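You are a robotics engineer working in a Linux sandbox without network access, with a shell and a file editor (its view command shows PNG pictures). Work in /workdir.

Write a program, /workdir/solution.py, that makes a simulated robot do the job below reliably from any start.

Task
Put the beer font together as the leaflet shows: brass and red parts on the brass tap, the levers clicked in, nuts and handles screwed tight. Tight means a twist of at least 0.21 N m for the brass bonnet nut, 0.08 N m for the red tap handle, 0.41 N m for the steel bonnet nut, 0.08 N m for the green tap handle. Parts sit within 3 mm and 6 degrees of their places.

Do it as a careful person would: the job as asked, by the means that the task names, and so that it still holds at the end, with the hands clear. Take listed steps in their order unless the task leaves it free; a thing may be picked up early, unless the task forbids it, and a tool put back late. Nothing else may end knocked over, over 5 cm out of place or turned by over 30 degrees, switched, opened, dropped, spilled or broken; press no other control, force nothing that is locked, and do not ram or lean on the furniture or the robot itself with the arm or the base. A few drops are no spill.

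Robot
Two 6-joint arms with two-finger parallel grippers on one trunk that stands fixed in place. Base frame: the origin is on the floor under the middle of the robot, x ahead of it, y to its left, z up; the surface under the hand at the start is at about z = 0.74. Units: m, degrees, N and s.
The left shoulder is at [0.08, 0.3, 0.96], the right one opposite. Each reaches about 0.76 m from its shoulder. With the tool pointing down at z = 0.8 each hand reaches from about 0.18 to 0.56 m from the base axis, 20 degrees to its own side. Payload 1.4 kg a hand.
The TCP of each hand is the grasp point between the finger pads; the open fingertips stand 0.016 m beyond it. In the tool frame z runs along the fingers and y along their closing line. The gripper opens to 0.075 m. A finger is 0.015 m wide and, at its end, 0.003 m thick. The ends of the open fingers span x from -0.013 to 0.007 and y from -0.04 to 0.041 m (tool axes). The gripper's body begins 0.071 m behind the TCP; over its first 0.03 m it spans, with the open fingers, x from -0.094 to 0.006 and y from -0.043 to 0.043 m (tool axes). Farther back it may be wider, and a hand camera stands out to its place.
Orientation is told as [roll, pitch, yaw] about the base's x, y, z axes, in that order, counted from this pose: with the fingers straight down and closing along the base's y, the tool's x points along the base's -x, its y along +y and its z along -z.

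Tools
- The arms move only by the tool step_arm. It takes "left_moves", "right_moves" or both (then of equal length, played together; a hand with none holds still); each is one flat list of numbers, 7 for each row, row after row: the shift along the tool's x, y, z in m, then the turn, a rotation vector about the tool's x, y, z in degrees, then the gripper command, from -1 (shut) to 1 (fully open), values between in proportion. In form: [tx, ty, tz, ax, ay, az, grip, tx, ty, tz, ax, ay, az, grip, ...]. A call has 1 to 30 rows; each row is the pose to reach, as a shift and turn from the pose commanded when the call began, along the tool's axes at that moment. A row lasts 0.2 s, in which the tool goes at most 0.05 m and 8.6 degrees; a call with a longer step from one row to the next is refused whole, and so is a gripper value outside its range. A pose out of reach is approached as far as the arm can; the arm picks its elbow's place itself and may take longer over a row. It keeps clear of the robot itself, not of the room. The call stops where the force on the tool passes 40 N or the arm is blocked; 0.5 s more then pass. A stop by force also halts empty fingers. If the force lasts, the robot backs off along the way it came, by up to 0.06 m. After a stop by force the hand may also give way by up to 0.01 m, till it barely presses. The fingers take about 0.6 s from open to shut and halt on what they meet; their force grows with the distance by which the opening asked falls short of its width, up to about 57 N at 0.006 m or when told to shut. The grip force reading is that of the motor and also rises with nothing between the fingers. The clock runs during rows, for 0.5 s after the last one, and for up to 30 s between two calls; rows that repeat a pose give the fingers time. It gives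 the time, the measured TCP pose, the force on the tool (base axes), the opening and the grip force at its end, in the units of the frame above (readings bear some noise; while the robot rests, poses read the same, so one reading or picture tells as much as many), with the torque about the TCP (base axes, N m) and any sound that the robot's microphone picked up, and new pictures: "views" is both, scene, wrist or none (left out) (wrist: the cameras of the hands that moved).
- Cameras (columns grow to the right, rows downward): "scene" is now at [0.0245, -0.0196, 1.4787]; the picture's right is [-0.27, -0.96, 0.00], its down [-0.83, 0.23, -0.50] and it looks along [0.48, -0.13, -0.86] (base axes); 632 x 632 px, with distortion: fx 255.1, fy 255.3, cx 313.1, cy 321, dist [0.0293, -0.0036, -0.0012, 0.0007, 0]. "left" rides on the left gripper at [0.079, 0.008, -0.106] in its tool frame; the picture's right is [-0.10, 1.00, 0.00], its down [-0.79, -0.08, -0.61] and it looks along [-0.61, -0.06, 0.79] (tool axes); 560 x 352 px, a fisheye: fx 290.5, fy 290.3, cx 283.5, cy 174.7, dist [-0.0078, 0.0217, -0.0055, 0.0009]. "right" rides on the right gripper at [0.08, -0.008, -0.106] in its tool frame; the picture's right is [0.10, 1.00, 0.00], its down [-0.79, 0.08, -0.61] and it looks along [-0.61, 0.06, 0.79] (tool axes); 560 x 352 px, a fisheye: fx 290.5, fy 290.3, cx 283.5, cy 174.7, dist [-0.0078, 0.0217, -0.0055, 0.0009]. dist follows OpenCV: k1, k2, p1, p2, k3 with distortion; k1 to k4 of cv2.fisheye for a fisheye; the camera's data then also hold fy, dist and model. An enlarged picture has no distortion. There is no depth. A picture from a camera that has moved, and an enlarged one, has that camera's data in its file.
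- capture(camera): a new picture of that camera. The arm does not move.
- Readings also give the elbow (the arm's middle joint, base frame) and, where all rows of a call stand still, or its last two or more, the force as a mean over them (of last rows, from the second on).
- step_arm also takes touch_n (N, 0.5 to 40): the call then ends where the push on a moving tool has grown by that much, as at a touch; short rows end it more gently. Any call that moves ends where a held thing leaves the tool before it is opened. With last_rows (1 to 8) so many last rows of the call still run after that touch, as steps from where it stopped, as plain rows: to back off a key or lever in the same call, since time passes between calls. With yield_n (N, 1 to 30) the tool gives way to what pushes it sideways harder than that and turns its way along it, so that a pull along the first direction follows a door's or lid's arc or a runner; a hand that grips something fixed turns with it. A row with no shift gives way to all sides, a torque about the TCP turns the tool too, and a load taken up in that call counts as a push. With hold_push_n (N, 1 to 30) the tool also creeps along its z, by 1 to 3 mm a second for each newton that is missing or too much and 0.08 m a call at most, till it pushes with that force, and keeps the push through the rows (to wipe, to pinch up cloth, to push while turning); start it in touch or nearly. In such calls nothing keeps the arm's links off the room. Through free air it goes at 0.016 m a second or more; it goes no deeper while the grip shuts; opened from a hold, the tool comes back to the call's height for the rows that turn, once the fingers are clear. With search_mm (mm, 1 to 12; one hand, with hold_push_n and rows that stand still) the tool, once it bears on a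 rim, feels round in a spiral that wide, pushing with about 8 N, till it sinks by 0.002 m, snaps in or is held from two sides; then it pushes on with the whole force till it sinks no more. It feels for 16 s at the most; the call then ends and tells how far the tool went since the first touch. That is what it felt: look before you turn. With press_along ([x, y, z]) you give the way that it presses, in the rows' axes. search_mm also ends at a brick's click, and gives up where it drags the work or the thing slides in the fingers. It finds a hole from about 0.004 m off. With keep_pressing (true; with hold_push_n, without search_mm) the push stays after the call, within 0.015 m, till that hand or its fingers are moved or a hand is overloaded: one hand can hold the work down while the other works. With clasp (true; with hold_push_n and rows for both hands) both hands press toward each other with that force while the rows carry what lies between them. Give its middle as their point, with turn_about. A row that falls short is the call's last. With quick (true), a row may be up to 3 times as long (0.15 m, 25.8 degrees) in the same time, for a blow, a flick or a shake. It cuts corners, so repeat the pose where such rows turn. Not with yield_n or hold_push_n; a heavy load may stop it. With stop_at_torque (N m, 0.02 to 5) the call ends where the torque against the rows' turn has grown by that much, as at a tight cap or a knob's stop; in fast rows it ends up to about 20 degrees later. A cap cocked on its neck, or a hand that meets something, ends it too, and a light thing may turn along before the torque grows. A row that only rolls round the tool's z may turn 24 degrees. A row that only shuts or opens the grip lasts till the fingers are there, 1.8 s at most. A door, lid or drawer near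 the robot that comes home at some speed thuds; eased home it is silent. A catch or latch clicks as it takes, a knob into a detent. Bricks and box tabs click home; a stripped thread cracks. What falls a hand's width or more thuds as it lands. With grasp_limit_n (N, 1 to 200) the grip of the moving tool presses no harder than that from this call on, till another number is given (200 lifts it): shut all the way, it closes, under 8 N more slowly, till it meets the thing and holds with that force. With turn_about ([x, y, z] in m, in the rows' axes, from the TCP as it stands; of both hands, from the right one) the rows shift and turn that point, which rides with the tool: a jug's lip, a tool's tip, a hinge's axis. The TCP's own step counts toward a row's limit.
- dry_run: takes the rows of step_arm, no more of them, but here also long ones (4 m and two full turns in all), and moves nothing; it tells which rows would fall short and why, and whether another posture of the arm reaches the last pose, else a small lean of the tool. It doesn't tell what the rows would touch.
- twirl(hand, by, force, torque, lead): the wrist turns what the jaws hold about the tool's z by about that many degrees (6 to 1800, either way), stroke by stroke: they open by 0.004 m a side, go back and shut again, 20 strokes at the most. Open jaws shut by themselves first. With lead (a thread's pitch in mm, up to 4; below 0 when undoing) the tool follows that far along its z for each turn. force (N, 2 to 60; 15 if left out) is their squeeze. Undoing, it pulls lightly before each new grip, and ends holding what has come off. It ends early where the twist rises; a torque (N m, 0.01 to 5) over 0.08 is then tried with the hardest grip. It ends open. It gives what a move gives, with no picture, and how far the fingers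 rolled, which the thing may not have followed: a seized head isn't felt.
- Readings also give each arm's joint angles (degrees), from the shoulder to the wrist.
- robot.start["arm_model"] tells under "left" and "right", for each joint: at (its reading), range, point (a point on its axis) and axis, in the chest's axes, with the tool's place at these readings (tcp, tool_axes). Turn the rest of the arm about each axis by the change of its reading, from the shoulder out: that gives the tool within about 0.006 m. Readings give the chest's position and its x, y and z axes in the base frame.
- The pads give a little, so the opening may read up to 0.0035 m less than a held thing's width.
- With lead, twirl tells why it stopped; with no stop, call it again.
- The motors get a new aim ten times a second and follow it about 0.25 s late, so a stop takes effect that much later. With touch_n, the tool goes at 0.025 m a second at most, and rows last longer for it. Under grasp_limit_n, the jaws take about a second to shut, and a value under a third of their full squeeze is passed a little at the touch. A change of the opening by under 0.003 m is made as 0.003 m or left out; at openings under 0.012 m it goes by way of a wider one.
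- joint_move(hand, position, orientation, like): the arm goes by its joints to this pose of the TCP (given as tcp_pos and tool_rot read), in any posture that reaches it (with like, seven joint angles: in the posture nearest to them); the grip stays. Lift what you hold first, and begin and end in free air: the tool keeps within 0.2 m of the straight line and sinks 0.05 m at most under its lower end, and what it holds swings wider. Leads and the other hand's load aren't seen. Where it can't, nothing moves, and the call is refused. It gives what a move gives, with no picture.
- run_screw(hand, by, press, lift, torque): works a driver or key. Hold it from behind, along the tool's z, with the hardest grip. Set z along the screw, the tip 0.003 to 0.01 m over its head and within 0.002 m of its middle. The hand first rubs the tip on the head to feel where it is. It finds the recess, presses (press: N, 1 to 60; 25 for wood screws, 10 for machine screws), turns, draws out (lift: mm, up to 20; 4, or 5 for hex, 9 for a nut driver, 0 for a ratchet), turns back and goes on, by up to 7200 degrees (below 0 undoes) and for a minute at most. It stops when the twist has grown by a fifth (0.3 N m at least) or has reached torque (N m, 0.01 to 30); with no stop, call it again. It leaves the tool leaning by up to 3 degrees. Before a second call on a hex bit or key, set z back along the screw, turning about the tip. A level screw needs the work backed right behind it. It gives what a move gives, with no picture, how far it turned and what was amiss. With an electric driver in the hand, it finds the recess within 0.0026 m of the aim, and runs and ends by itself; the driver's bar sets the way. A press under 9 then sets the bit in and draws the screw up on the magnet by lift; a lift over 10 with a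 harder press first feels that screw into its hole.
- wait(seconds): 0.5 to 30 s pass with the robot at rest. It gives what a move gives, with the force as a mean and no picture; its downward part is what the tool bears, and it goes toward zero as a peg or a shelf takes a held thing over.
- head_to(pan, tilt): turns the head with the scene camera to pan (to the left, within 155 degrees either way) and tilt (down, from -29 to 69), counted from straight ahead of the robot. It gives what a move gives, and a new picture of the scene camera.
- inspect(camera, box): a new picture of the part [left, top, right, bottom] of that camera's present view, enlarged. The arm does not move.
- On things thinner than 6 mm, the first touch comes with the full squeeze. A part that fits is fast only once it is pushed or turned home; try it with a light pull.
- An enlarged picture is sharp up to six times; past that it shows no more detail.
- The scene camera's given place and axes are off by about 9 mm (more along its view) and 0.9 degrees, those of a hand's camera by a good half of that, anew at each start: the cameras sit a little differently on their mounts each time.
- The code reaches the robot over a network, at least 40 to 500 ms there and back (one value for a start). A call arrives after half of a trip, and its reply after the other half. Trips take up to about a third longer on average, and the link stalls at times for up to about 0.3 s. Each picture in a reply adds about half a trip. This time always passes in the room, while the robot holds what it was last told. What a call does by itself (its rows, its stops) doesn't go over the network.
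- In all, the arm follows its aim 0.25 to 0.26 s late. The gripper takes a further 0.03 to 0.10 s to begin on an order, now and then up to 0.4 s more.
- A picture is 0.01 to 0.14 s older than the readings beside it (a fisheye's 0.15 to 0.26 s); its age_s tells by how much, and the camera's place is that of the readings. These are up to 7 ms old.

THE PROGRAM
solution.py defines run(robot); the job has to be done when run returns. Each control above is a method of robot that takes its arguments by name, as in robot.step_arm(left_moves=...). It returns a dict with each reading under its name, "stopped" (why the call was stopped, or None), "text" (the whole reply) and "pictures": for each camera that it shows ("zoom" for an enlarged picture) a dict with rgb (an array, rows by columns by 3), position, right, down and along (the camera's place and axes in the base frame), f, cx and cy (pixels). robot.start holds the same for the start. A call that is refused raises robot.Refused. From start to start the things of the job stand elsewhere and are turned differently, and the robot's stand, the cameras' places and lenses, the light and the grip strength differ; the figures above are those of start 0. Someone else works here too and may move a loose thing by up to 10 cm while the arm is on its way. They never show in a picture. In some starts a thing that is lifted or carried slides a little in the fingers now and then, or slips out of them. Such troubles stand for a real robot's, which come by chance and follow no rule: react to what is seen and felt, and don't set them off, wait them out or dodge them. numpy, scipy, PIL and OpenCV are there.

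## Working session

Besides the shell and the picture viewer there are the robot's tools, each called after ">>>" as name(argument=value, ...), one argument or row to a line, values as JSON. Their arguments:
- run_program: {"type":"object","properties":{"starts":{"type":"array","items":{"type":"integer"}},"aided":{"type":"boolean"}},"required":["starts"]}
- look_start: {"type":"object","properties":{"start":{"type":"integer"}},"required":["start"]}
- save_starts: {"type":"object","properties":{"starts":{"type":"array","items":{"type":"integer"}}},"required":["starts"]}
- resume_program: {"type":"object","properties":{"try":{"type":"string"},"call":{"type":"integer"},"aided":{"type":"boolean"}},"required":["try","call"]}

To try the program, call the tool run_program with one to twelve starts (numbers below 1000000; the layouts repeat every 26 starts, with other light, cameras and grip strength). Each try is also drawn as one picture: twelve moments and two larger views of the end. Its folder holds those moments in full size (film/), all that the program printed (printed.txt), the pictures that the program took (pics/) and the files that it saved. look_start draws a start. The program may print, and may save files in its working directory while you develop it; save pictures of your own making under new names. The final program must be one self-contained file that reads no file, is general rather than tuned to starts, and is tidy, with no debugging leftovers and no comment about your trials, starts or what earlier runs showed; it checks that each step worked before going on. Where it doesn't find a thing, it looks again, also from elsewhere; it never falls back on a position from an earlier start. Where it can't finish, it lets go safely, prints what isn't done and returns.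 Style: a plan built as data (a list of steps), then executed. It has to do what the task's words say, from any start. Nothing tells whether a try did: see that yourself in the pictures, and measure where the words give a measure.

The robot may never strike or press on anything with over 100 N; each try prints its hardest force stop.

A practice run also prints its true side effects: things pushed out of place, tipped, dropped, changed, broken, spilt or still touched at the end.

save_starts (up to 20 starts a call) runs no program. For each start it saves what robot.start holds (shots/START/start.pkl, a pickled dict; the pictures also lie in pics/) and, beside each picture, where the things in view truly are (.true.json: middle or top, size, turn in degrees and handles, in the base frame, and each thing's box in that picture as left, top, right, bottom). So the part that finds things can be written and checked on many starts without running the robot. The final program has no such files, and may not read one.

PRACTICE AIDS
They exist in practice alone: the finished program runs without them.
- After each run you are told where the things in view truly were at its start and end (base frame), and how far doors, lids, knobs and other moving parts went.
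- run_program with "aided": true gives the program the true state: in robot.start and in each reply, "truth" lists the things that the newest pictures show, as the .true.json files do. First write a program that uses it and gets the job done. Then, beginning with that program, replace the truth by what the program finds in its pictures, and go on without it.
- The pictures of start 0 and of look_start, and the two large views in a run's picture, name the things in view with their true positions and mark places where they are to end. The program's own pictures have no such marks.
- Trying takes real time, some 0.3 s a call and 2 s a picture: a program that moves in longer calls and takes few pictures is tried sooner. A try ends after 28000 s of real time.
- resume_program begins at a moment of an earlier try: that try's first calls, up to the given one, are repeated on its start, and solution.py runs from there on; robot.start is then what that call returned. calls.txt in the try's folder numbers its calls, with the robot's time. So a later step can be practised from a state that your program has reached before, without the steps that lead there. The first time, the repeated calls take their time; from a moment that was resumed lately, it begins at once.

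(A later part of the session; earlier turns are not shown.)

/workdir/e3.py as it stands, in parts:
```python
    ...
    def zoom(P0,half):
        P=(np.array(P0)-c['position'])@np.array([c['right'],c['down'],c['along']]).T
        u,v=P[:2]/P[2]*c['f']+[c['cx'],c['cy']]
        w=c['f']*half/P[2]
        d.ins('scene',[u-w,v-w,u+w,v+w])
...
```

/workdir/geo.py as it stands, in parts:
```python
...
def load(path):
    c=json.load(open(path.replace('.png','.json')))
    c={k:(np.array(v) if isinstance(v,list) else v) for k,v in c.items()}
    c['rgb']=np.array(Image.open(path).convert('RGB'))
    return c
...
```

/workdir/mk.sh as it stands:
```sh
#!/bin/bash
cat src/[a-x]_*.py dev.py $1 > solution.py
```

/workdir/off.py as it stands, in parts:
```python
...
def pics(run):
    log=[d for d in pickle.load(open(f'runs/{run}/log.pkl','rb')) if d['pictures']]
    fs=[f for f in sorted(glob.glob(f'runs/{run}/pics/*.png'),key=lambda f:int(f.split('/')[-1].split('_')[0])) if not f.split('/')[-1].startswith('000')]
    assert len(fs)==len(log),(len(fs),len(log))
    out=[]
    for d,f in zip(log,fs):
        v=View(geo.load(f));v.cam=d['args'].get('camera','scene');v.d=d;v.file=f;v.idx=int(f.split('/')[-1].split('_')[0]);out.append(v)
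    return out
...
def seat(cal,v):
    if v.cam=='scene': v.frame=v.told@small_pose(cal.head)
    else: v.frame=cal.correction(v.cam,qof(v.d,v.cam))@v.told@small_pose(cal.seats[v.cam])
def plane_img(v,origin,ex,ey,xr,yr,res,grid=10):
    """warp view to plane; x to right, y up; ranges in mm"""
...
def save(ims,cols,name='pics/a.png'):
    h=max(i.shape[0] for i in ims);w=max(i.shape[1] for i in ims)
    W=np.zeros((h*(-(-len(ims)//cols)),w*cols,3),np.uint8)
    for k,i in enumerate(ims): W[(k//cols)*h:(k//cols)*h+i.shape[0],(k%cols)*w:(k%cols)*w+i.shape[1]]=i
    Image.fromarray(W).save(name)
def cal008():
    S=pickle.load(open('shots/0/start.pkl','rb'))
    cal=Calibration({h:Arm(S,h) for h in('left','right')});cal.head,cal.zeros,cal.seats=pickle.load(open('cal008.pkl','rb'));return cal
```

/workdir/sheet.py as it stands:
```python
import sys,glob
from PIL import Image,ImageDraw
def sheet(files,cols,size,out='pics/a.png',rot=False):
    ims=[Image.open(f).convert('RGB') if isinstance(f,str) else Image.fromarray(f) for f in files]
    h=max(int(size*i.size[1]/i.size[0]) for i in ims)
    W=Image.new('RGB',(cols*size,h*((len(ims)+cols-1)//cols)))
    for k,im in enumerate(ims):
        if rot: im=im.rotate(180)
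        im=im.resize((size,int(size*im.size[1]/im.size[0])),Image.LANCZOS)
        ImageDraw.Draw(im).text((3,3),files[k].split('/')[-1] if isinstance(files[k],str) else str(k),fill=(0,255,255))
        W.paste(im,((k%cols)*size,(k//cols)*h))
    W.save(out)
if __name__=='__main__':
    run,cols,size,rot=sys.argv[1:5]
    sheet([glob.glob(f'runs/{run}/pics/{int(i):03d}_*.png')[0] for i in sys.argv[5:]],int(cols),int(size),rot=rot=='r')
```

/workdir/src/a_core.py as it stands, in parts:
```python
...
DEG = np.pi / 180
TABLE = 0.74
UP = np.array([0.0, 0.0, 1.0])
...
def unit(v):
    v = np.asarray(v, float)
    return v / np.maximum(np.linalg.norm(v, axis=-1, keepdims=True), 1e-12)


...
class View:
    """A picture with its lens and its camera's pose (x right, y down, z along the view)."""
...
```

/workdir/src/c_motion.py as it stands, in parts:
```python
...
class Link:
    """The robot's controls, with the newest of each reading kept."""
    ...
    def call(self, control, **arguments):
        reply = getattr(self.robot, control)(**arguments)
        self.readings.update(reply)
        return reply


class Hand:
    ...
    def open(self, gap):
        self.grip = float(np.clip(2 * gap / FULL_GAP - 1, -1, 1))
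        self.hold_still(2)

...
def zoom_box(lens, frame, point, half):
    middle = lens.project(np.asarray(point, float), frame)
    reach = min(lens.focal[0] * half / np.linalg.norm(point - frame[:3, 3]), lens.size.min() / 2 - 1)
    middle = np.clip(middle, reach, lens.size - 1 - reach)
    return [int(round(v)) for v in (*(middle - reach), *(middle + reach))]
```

>>> run_program(
  starts=[0],
  aided=true,
)

```text
start 0: the program ran to its end; ended at 32 s after 27 calls; force stops 0; side effects: none; picture: runs/009_start0/film.png
truly, at the start (base frame, m): white bearing ring middle [0.328, 0.184, 0.767], turned 79.0 degrees; brass collar middle [0.313, 0.025, 0.745], turned 40.0 degrees; red beer badge middle [0.432, 0.171, 0.797], turned -86.0 degrees; white bearing ring middle [0.42, -0.368, 0.767], turned 93.0 degrees; steel collar middle [0.272, -0.469, 0.745], turned -36.0 degrees; green beer badge middle [0.509, -0.449, 0.797], turned -93.0 degrees; brass tap lever middle [0.538, 0.062, 0.746], turned 10.0 degrees; brass bonnet nut middle [0.346, 0.3, 0.749], turned -43.0 degrees; red tap handle middle [0.535, 0.22, 0.752], turned 13.0 degrees; steel tap lever middle [0.326, -0.475, 0.746], turned -112.0 degrees; steel bonnet nut middle [0.305, -0.027, 0.749], turned -13.0 degrees; green tap handle middle [0.355, -0.199, 0.752], turned -176.0 degrees; steel parts holder middle [0.42, -0.373, 0.757], turned -87.0 degrees; red badge holder middle [0.43, 0.2, 0.755], turned -86.0 degrees; brass parts holder middle [0.327, 0.179, 0.757], turned -101.0 degrees; green badge holder middle [0.511, -0.419, 0.755], turned -93.0 degrees
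truly, at the end (base frame, m): white bearing ring middle [0.328, 0.184, 0.767], turned 79.0 degrees; brass collar middle [0.313, 0.025, 0.745], turned 40.0 degrees; red beer badge middle [0.432, 0.171, 0.797], turned -86.0 degrees; white bearing ring middle [0.42, -0.368, 0.767], turned 93.0 degrees; steel collar middle [0.272, -0.469, 0.745], turned -36.0 degrees; green beer badge middle [0.509, -0.449, 0.797], turned -93.0 degrees; brass tap lever middle [0.538, 0.062, 0.746], turned 10.0 degrees; brass bonnet nut middle [0.346, 0.3, 0.749], turned -43.0 degrees; red tap handle middle [0.535, 0.22, 0.752], turned 13.0 degrees; steel tap lever middle [0.326, -0.475, 0.746], turned -112.0 degrees; steel bonnet nut middle [0.305, -0.027, 0.749], turned -13.0 degrees; green tap handle middle [0.355, -0.199, 0.752], turned -176.0 degrees; red badge holder middle [0.43, 0.2, 0.755], turned -86.0 degrees; steel parts holder middle [0.42, -0.373, 0.757], turned -87.0 degrees; brass parts holder middle [0.327, 0.179, 0.757], turned -101.0 degrees; green badge holder middle [0.511, -0.419, 0.755], turned -93.0 degrees
skip brass tap lever
skip brass tap lever
1 brass bonnet nut [ 0.8 -0.1 -1. ] F [ 1.2  0.  -0.1] T [-0.01, -0.01, -0.04] gap 74.9 0.0  left joints allow a turn about the tool's z of: [120.0, -120.0]
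2 settled [-0.1  0.1 -0.5] F [-1.2  0.3 -0.9] T [-0.02, -0.01, -0.02] gap 74.9 0.0  left joints allow a turn about the tool's z of: [120.0, -120.0]
no route
no route
5 brass collar [2.7 1.2 1.1] F [ 0.8 -0.4  0.3] T [0.02, 0.03, 0.0] gap 74.9 0.0  left joints allow a turn about the tool's z of: [50.0, 0.0]
6 settled [ 0.1  0.  -0.4] F [-0.3  0.9 -0.1] T [-0.03, -0.02, -0.02] gap 74.9 0.1  left joints allow a turn about the tool's z of: [40.0, 0.0]
9 red tap handle [-1.8 -3.5  0.1] F [1.4 0.4 0.1] T [-0.01, -0.01, 0.0] gap 74.9 0.0  left joints allow a turn about the tool's z of: [80.0, -160.0]
10 settled [-0.  -0.5  0.3] F [-2.6  1.2 -0.3] T [-0.02, 0.04, 0.04] gap 74.9 0.0  left joints allow a turn about the tool's z of: [80.0, -20.0]
skip red tap handle
13 steel tap lever [0.6 0.5 0.4] F [-0.1  0.1  0.4] T [0.02, -0.02, -0.01] gap 74.9 0.0  right joints allow a turn about the tool's z of: [150.0, -90.0]
13 settled [0.6 0.5 0.4] F [-0.1  0.1  0.4] T [0.02, -0.02, -0.01] gap 74.9 0.0  right joints allow a turn about the tool's z of: [150.0, -90.0]
16 steel tap lever [-0.6 -1.2 -0. ] F [ 0.  -0.4  0. ] T [-0.02, 0.07, 0.02] gap 74.9 0.0  right joints allow a turn about the tool's z of: [90.0, -150.0]
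19 settled [-0.   0.5  0.6] F [-1.  -1.  -1.4] T [-0.02, -0.03, 0.03] gap 74.9 0.1  right joints allow a turn about the tool's z of: [80.0, -160.0]
22 steel collar [37.3 -9.1 -0.4] F [ 2.4 -2.7  7.7] T [0.72, 0.93, 0.04] gap 74.9 0.0  right hand out of reach, approached as far as the arm can: row 6 (row 6: the arm would meet the robot's body; short by 0.013 m and 7.0 degrees) right joints allow a turn about the tool's z of: [70.0, 0.0]
25 settled [37.4 -8.9 -0.4] F [ 2.7 -2.8  7.2] T [0.67, 0.86, 0.01] gap 74.9 0.1  right hand out of reach, approached as far as the arm can: row 1 (row 1: the arm would meet the robot's body; short by 0.01 m and 5.0 degrees) right joints allow a turn about the tool's z of: [70.0, 0.0]
skip green tap handle
```

```bash
cd /workdir && ls runs/009_start0/pics/*.png && python3 - <<'E'
from sheet import sheet
import glob
sheet([f for f in sorted(glob.glob('runs/009_start0/pics/*zoom.png'))],3,560,rot=True)
E
```

```text
runs/009_start0/pics/000_left.png
runs/009_start0/pics/000_right.png
runs/009_start0/pics/000_scene.png
runs/009_start0/pics/004_zoom.png
runs/009_start0/pics/009_zoom.png
runs/009_start0/pics/014_zoom.png
runs/009_start0/pics/018_zoom.png
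runs/009_start0/pics/025_zoom.png
runs/009_start0/pics/032_zoom.png
```

View /workdir/pics/a.png

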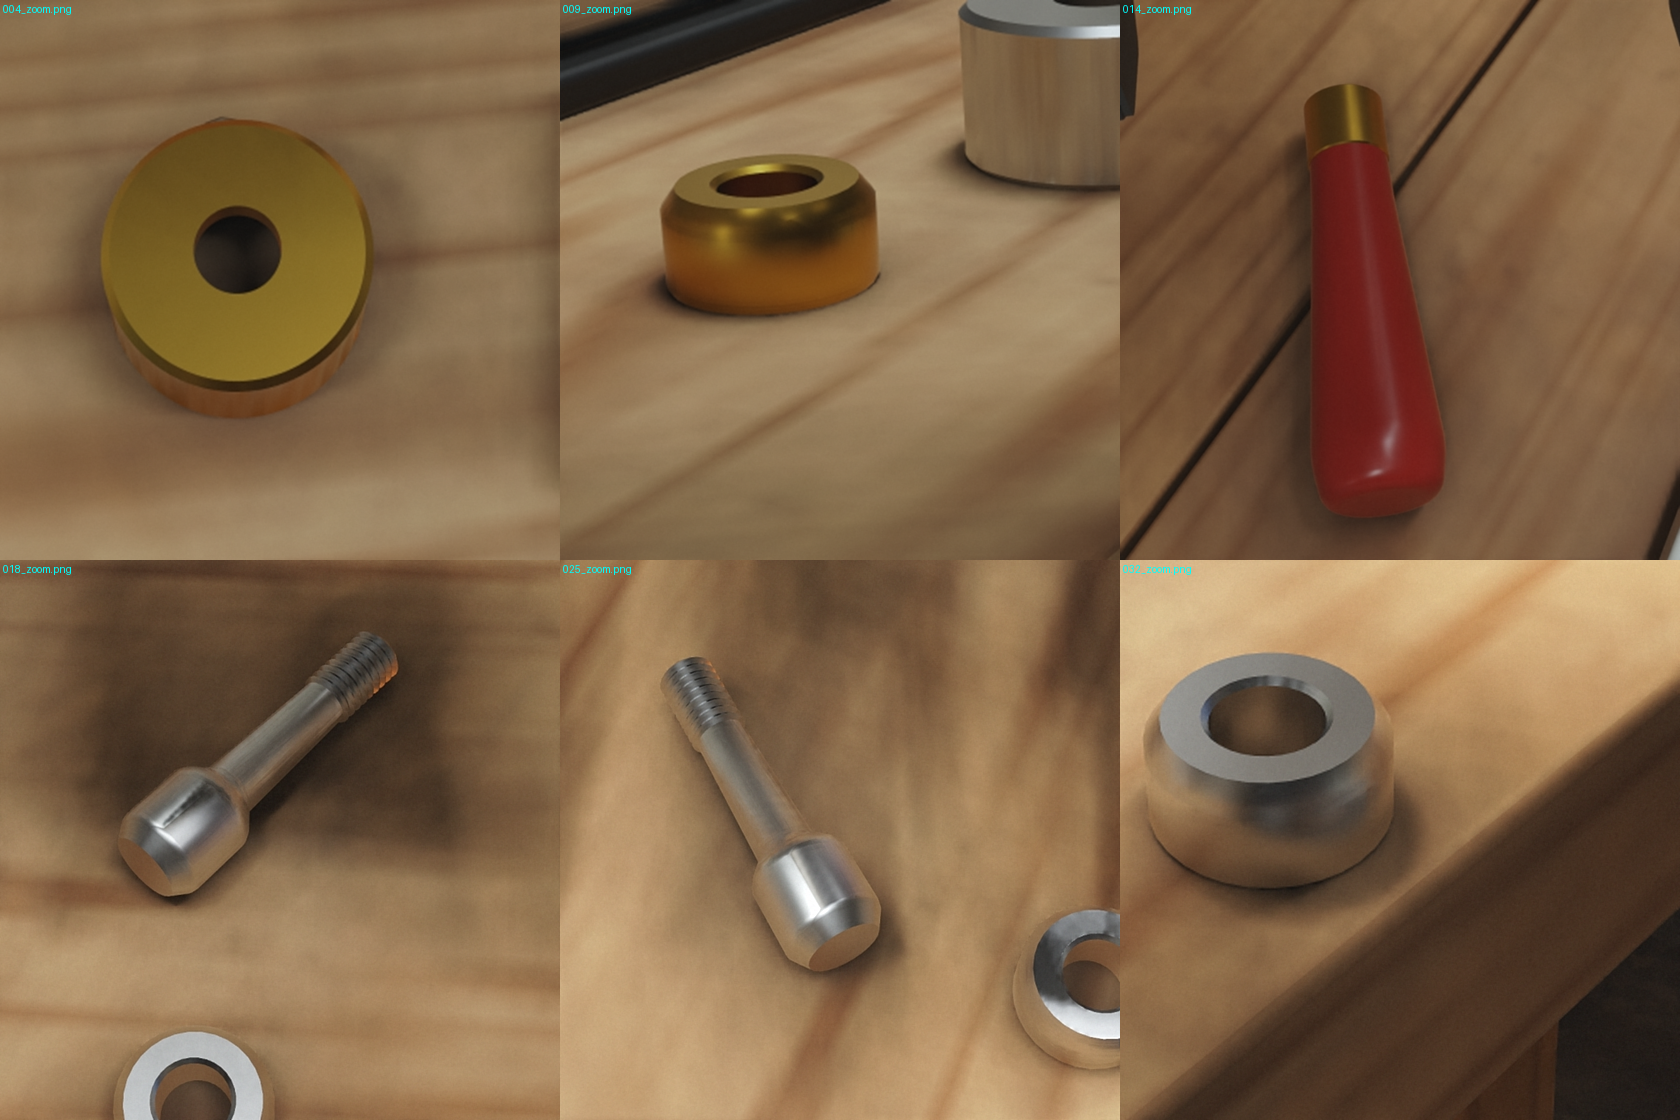

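```bash
cd /workdir && cat > t6.py <<'E'
from off import *
V={v.idx:v for v in pics('009_start0')};cal=cal008()
for v in V.values(): seat(cal,v)
ims=[]
def lying(v,c,yaw,tilt,xr,yr,res):
    a=np.array([np.cos(yaw*DEG)*np.cos(tilt*DEG),np.sin(yaw*DEG)*np.cos(tilt*DEG),np.sin(tilt*DEG)]);e=unit(np.cross(np.array(c)-v.position,a))
    return plane_img(v,c,a,e,xr,yr,res,5)
S=pickle.load(open('shots/0/start.pkl','rb'))
for t in json.load(open(glob.glob('shots/0/pics/*scene.true.json')[0])):
    if 'lever' in t['name'] or 'handle' in t['name']: print(t)
ims.append(lying(V[18],[0.326,-0.475,0.746],-22,-3,(-35,35),(-15,15),0.08))
ims.append(lying(V[25],[0.326,-0.475,0.746],-22,-3,(-35,35),(-15,15),0.08))
ims.append(lying(V[14],[0.535,0.22,0.752],-77,-3,(-55,55),(-20,20),0.125))
ims.append(plane_img(V[4],[0.346,0.3,0.758],[0,-1,0],[1,0,0],(-20,20),(-20,20),0.1,5))
ims.append(plane_img(V[32],[0.272,-0.469,0.75],[0,-1,0],[1,0,0],(-20,20),(-20,20),0.1,5))
v=V[9];c=np.array([0.313,0.025,0.74]);ims.append(plane_img(v,c,unit(np.cross(c-v.position,UP)),UP,(-20,20),(-15,25),0.1,5))
save(ims,2)
E
python3 t6.py
```

```text
Traceback (most recent call last):
  File "/workdir/t6.py", line 10, in <module>
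    if 'lever' in t['name'] or 'handle' in t['name']: print(t)
                  ~^^^^^^^^
TypeError: string indices must be integers, not 'str'
```

View /workdir/pics/a.png

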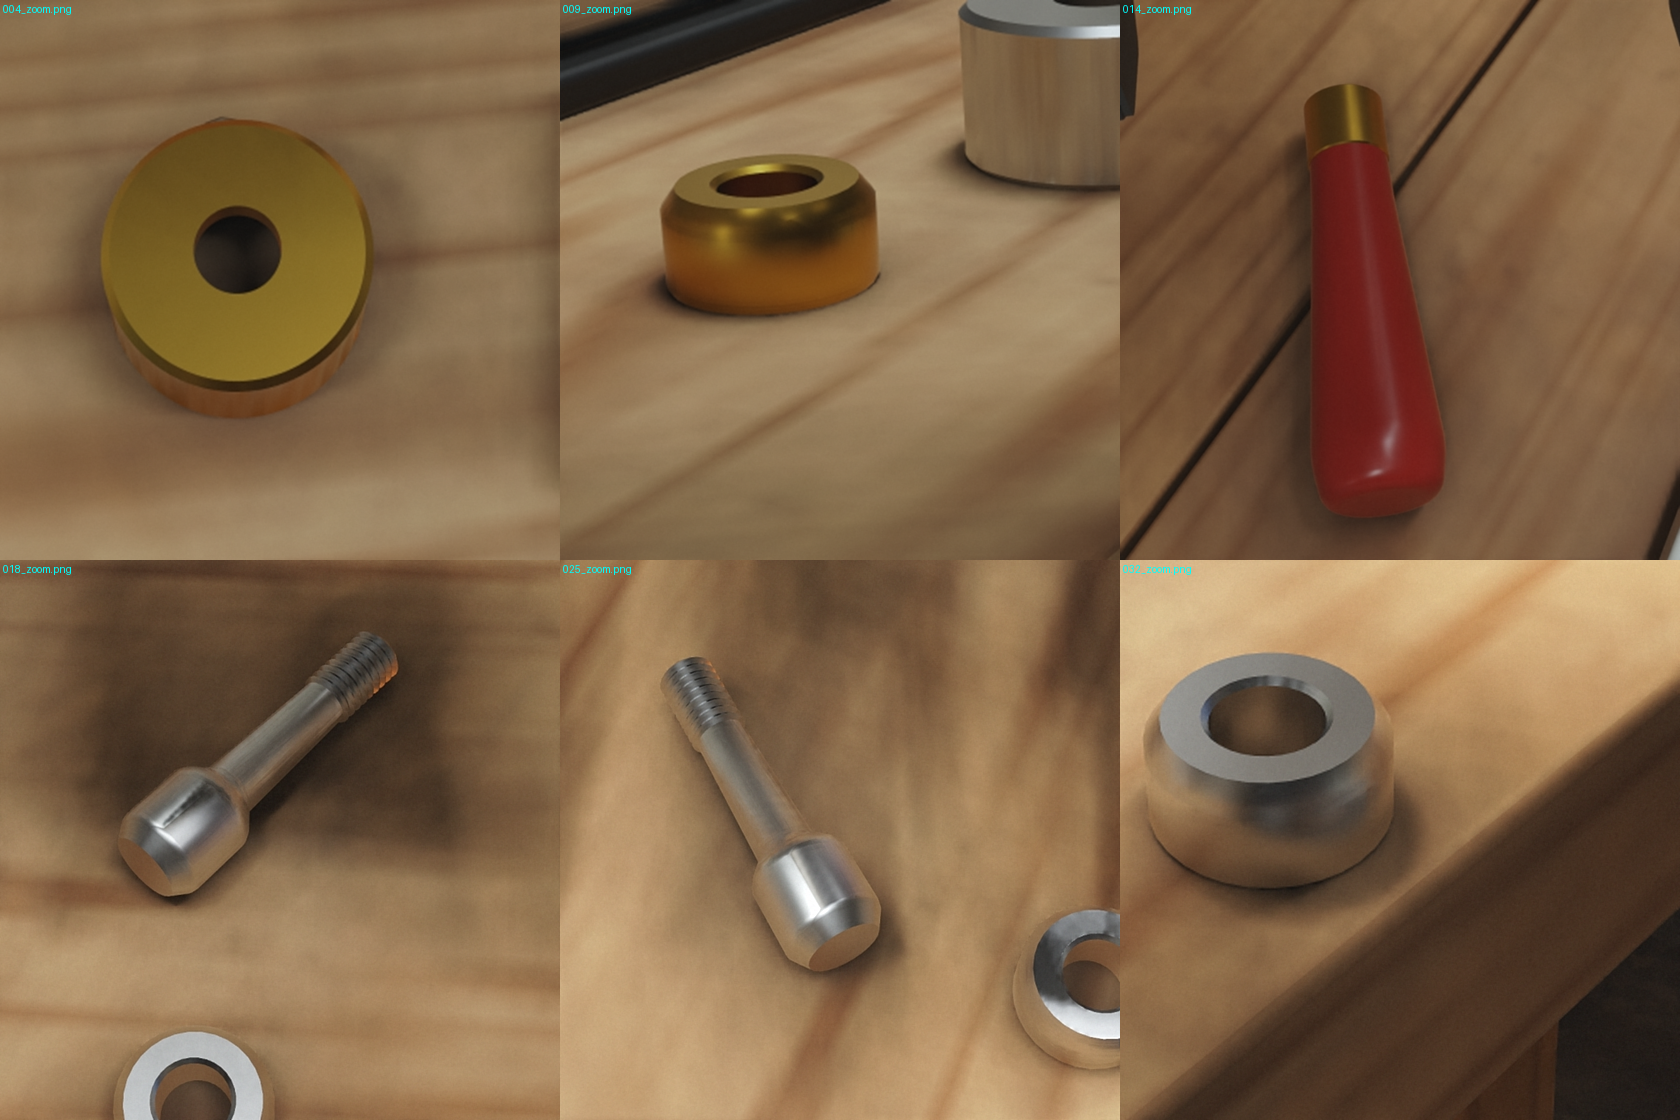

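```bash
cd /workdir && python3 - <<'E'
import pickle
L=pickle.load(open('runs/009_start0/log.pkl','rb'))
for t in L[0]['truth']:
    if 'lever' in t['name'] or 'handle' in t['name']: print(t)
E
sed -i '/^for t in json/,+1d' t6.py; python3 t6.py
```

```text
{'name': 'brass tap lever', 'centre': [0.538, 0.062, 0.746], 'size': [0.015, 0.015, 0.054], 'yaw': 10.0, 'tilt': 94, 'foot_top_z': [0.735, 0.757]}
{'name': 'red tap handle', 'centre': [0.535, 0.22, 0.752], 'size': [0.028, 0.028, 0.095], 'yaw': 13.0, 'tilt': 87, 'foot_top_z': [0.735, 0.77]}
{'name': 'steel tap lever', 'centre': [0.326, -0.475, 0.746], 'size': [0.015, 0.015, 0.054], 'yaw': -112.0, 'tilt': 94, 'foot_top_z': [0.735, 0.757]}
{'name': 'green tap handle', 'centre': [0.355, -0.199, 0.752], 'size': [0.028, 0.028, 0.095], 'yaw': -176.0, 'tilt': 87, 'foot_top_z': [0.733, 0.771]}
```

View /workdir/pics/a.png

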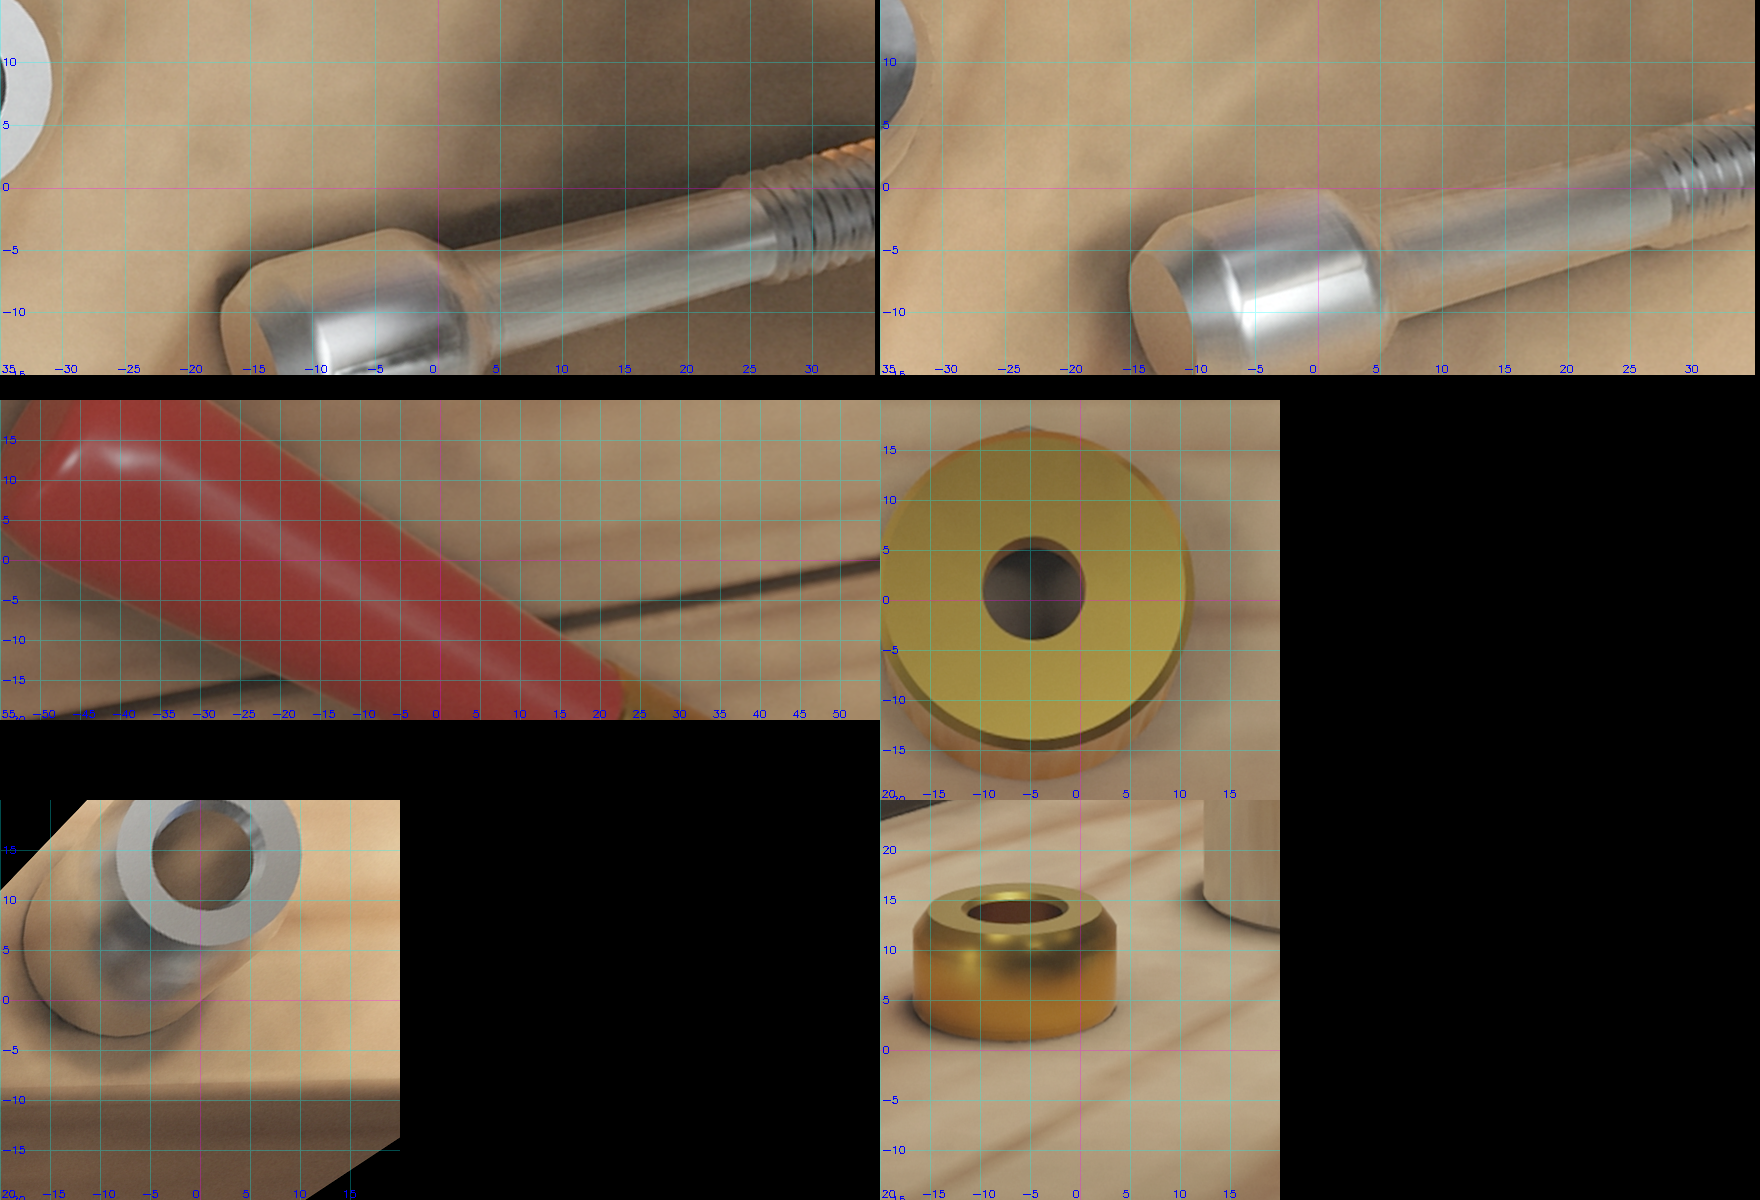

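```bash
cd /workdir && cat > e5.py <<'E'
def main(robot):
    link=Link(robot)
    for h,s in(('right',-1),('left',1)): link.call('joint_move',hand=h,position=[0.25,0.55*s,1.0],orientation=[0,0,50*s])
    lens=View(link.call('head_to',pan=0,tilt=60)['pictures']['scene'])
    for x in(0.60,0.36):
        for y in(0.40,0.12,-0.16,-0.45):
            link.call('inspect',camera='scene',box=zoom_box(lens,lens.frame,np.array([x,y,TABLE]),0.17))
    link.call('inspect',camera='scene',box=zoom_box(lens,lens.frame,np.array([0.58,-0.04,0.97]),0.23))
E
./mk.sh e5.py
```

```text
(no output)
```

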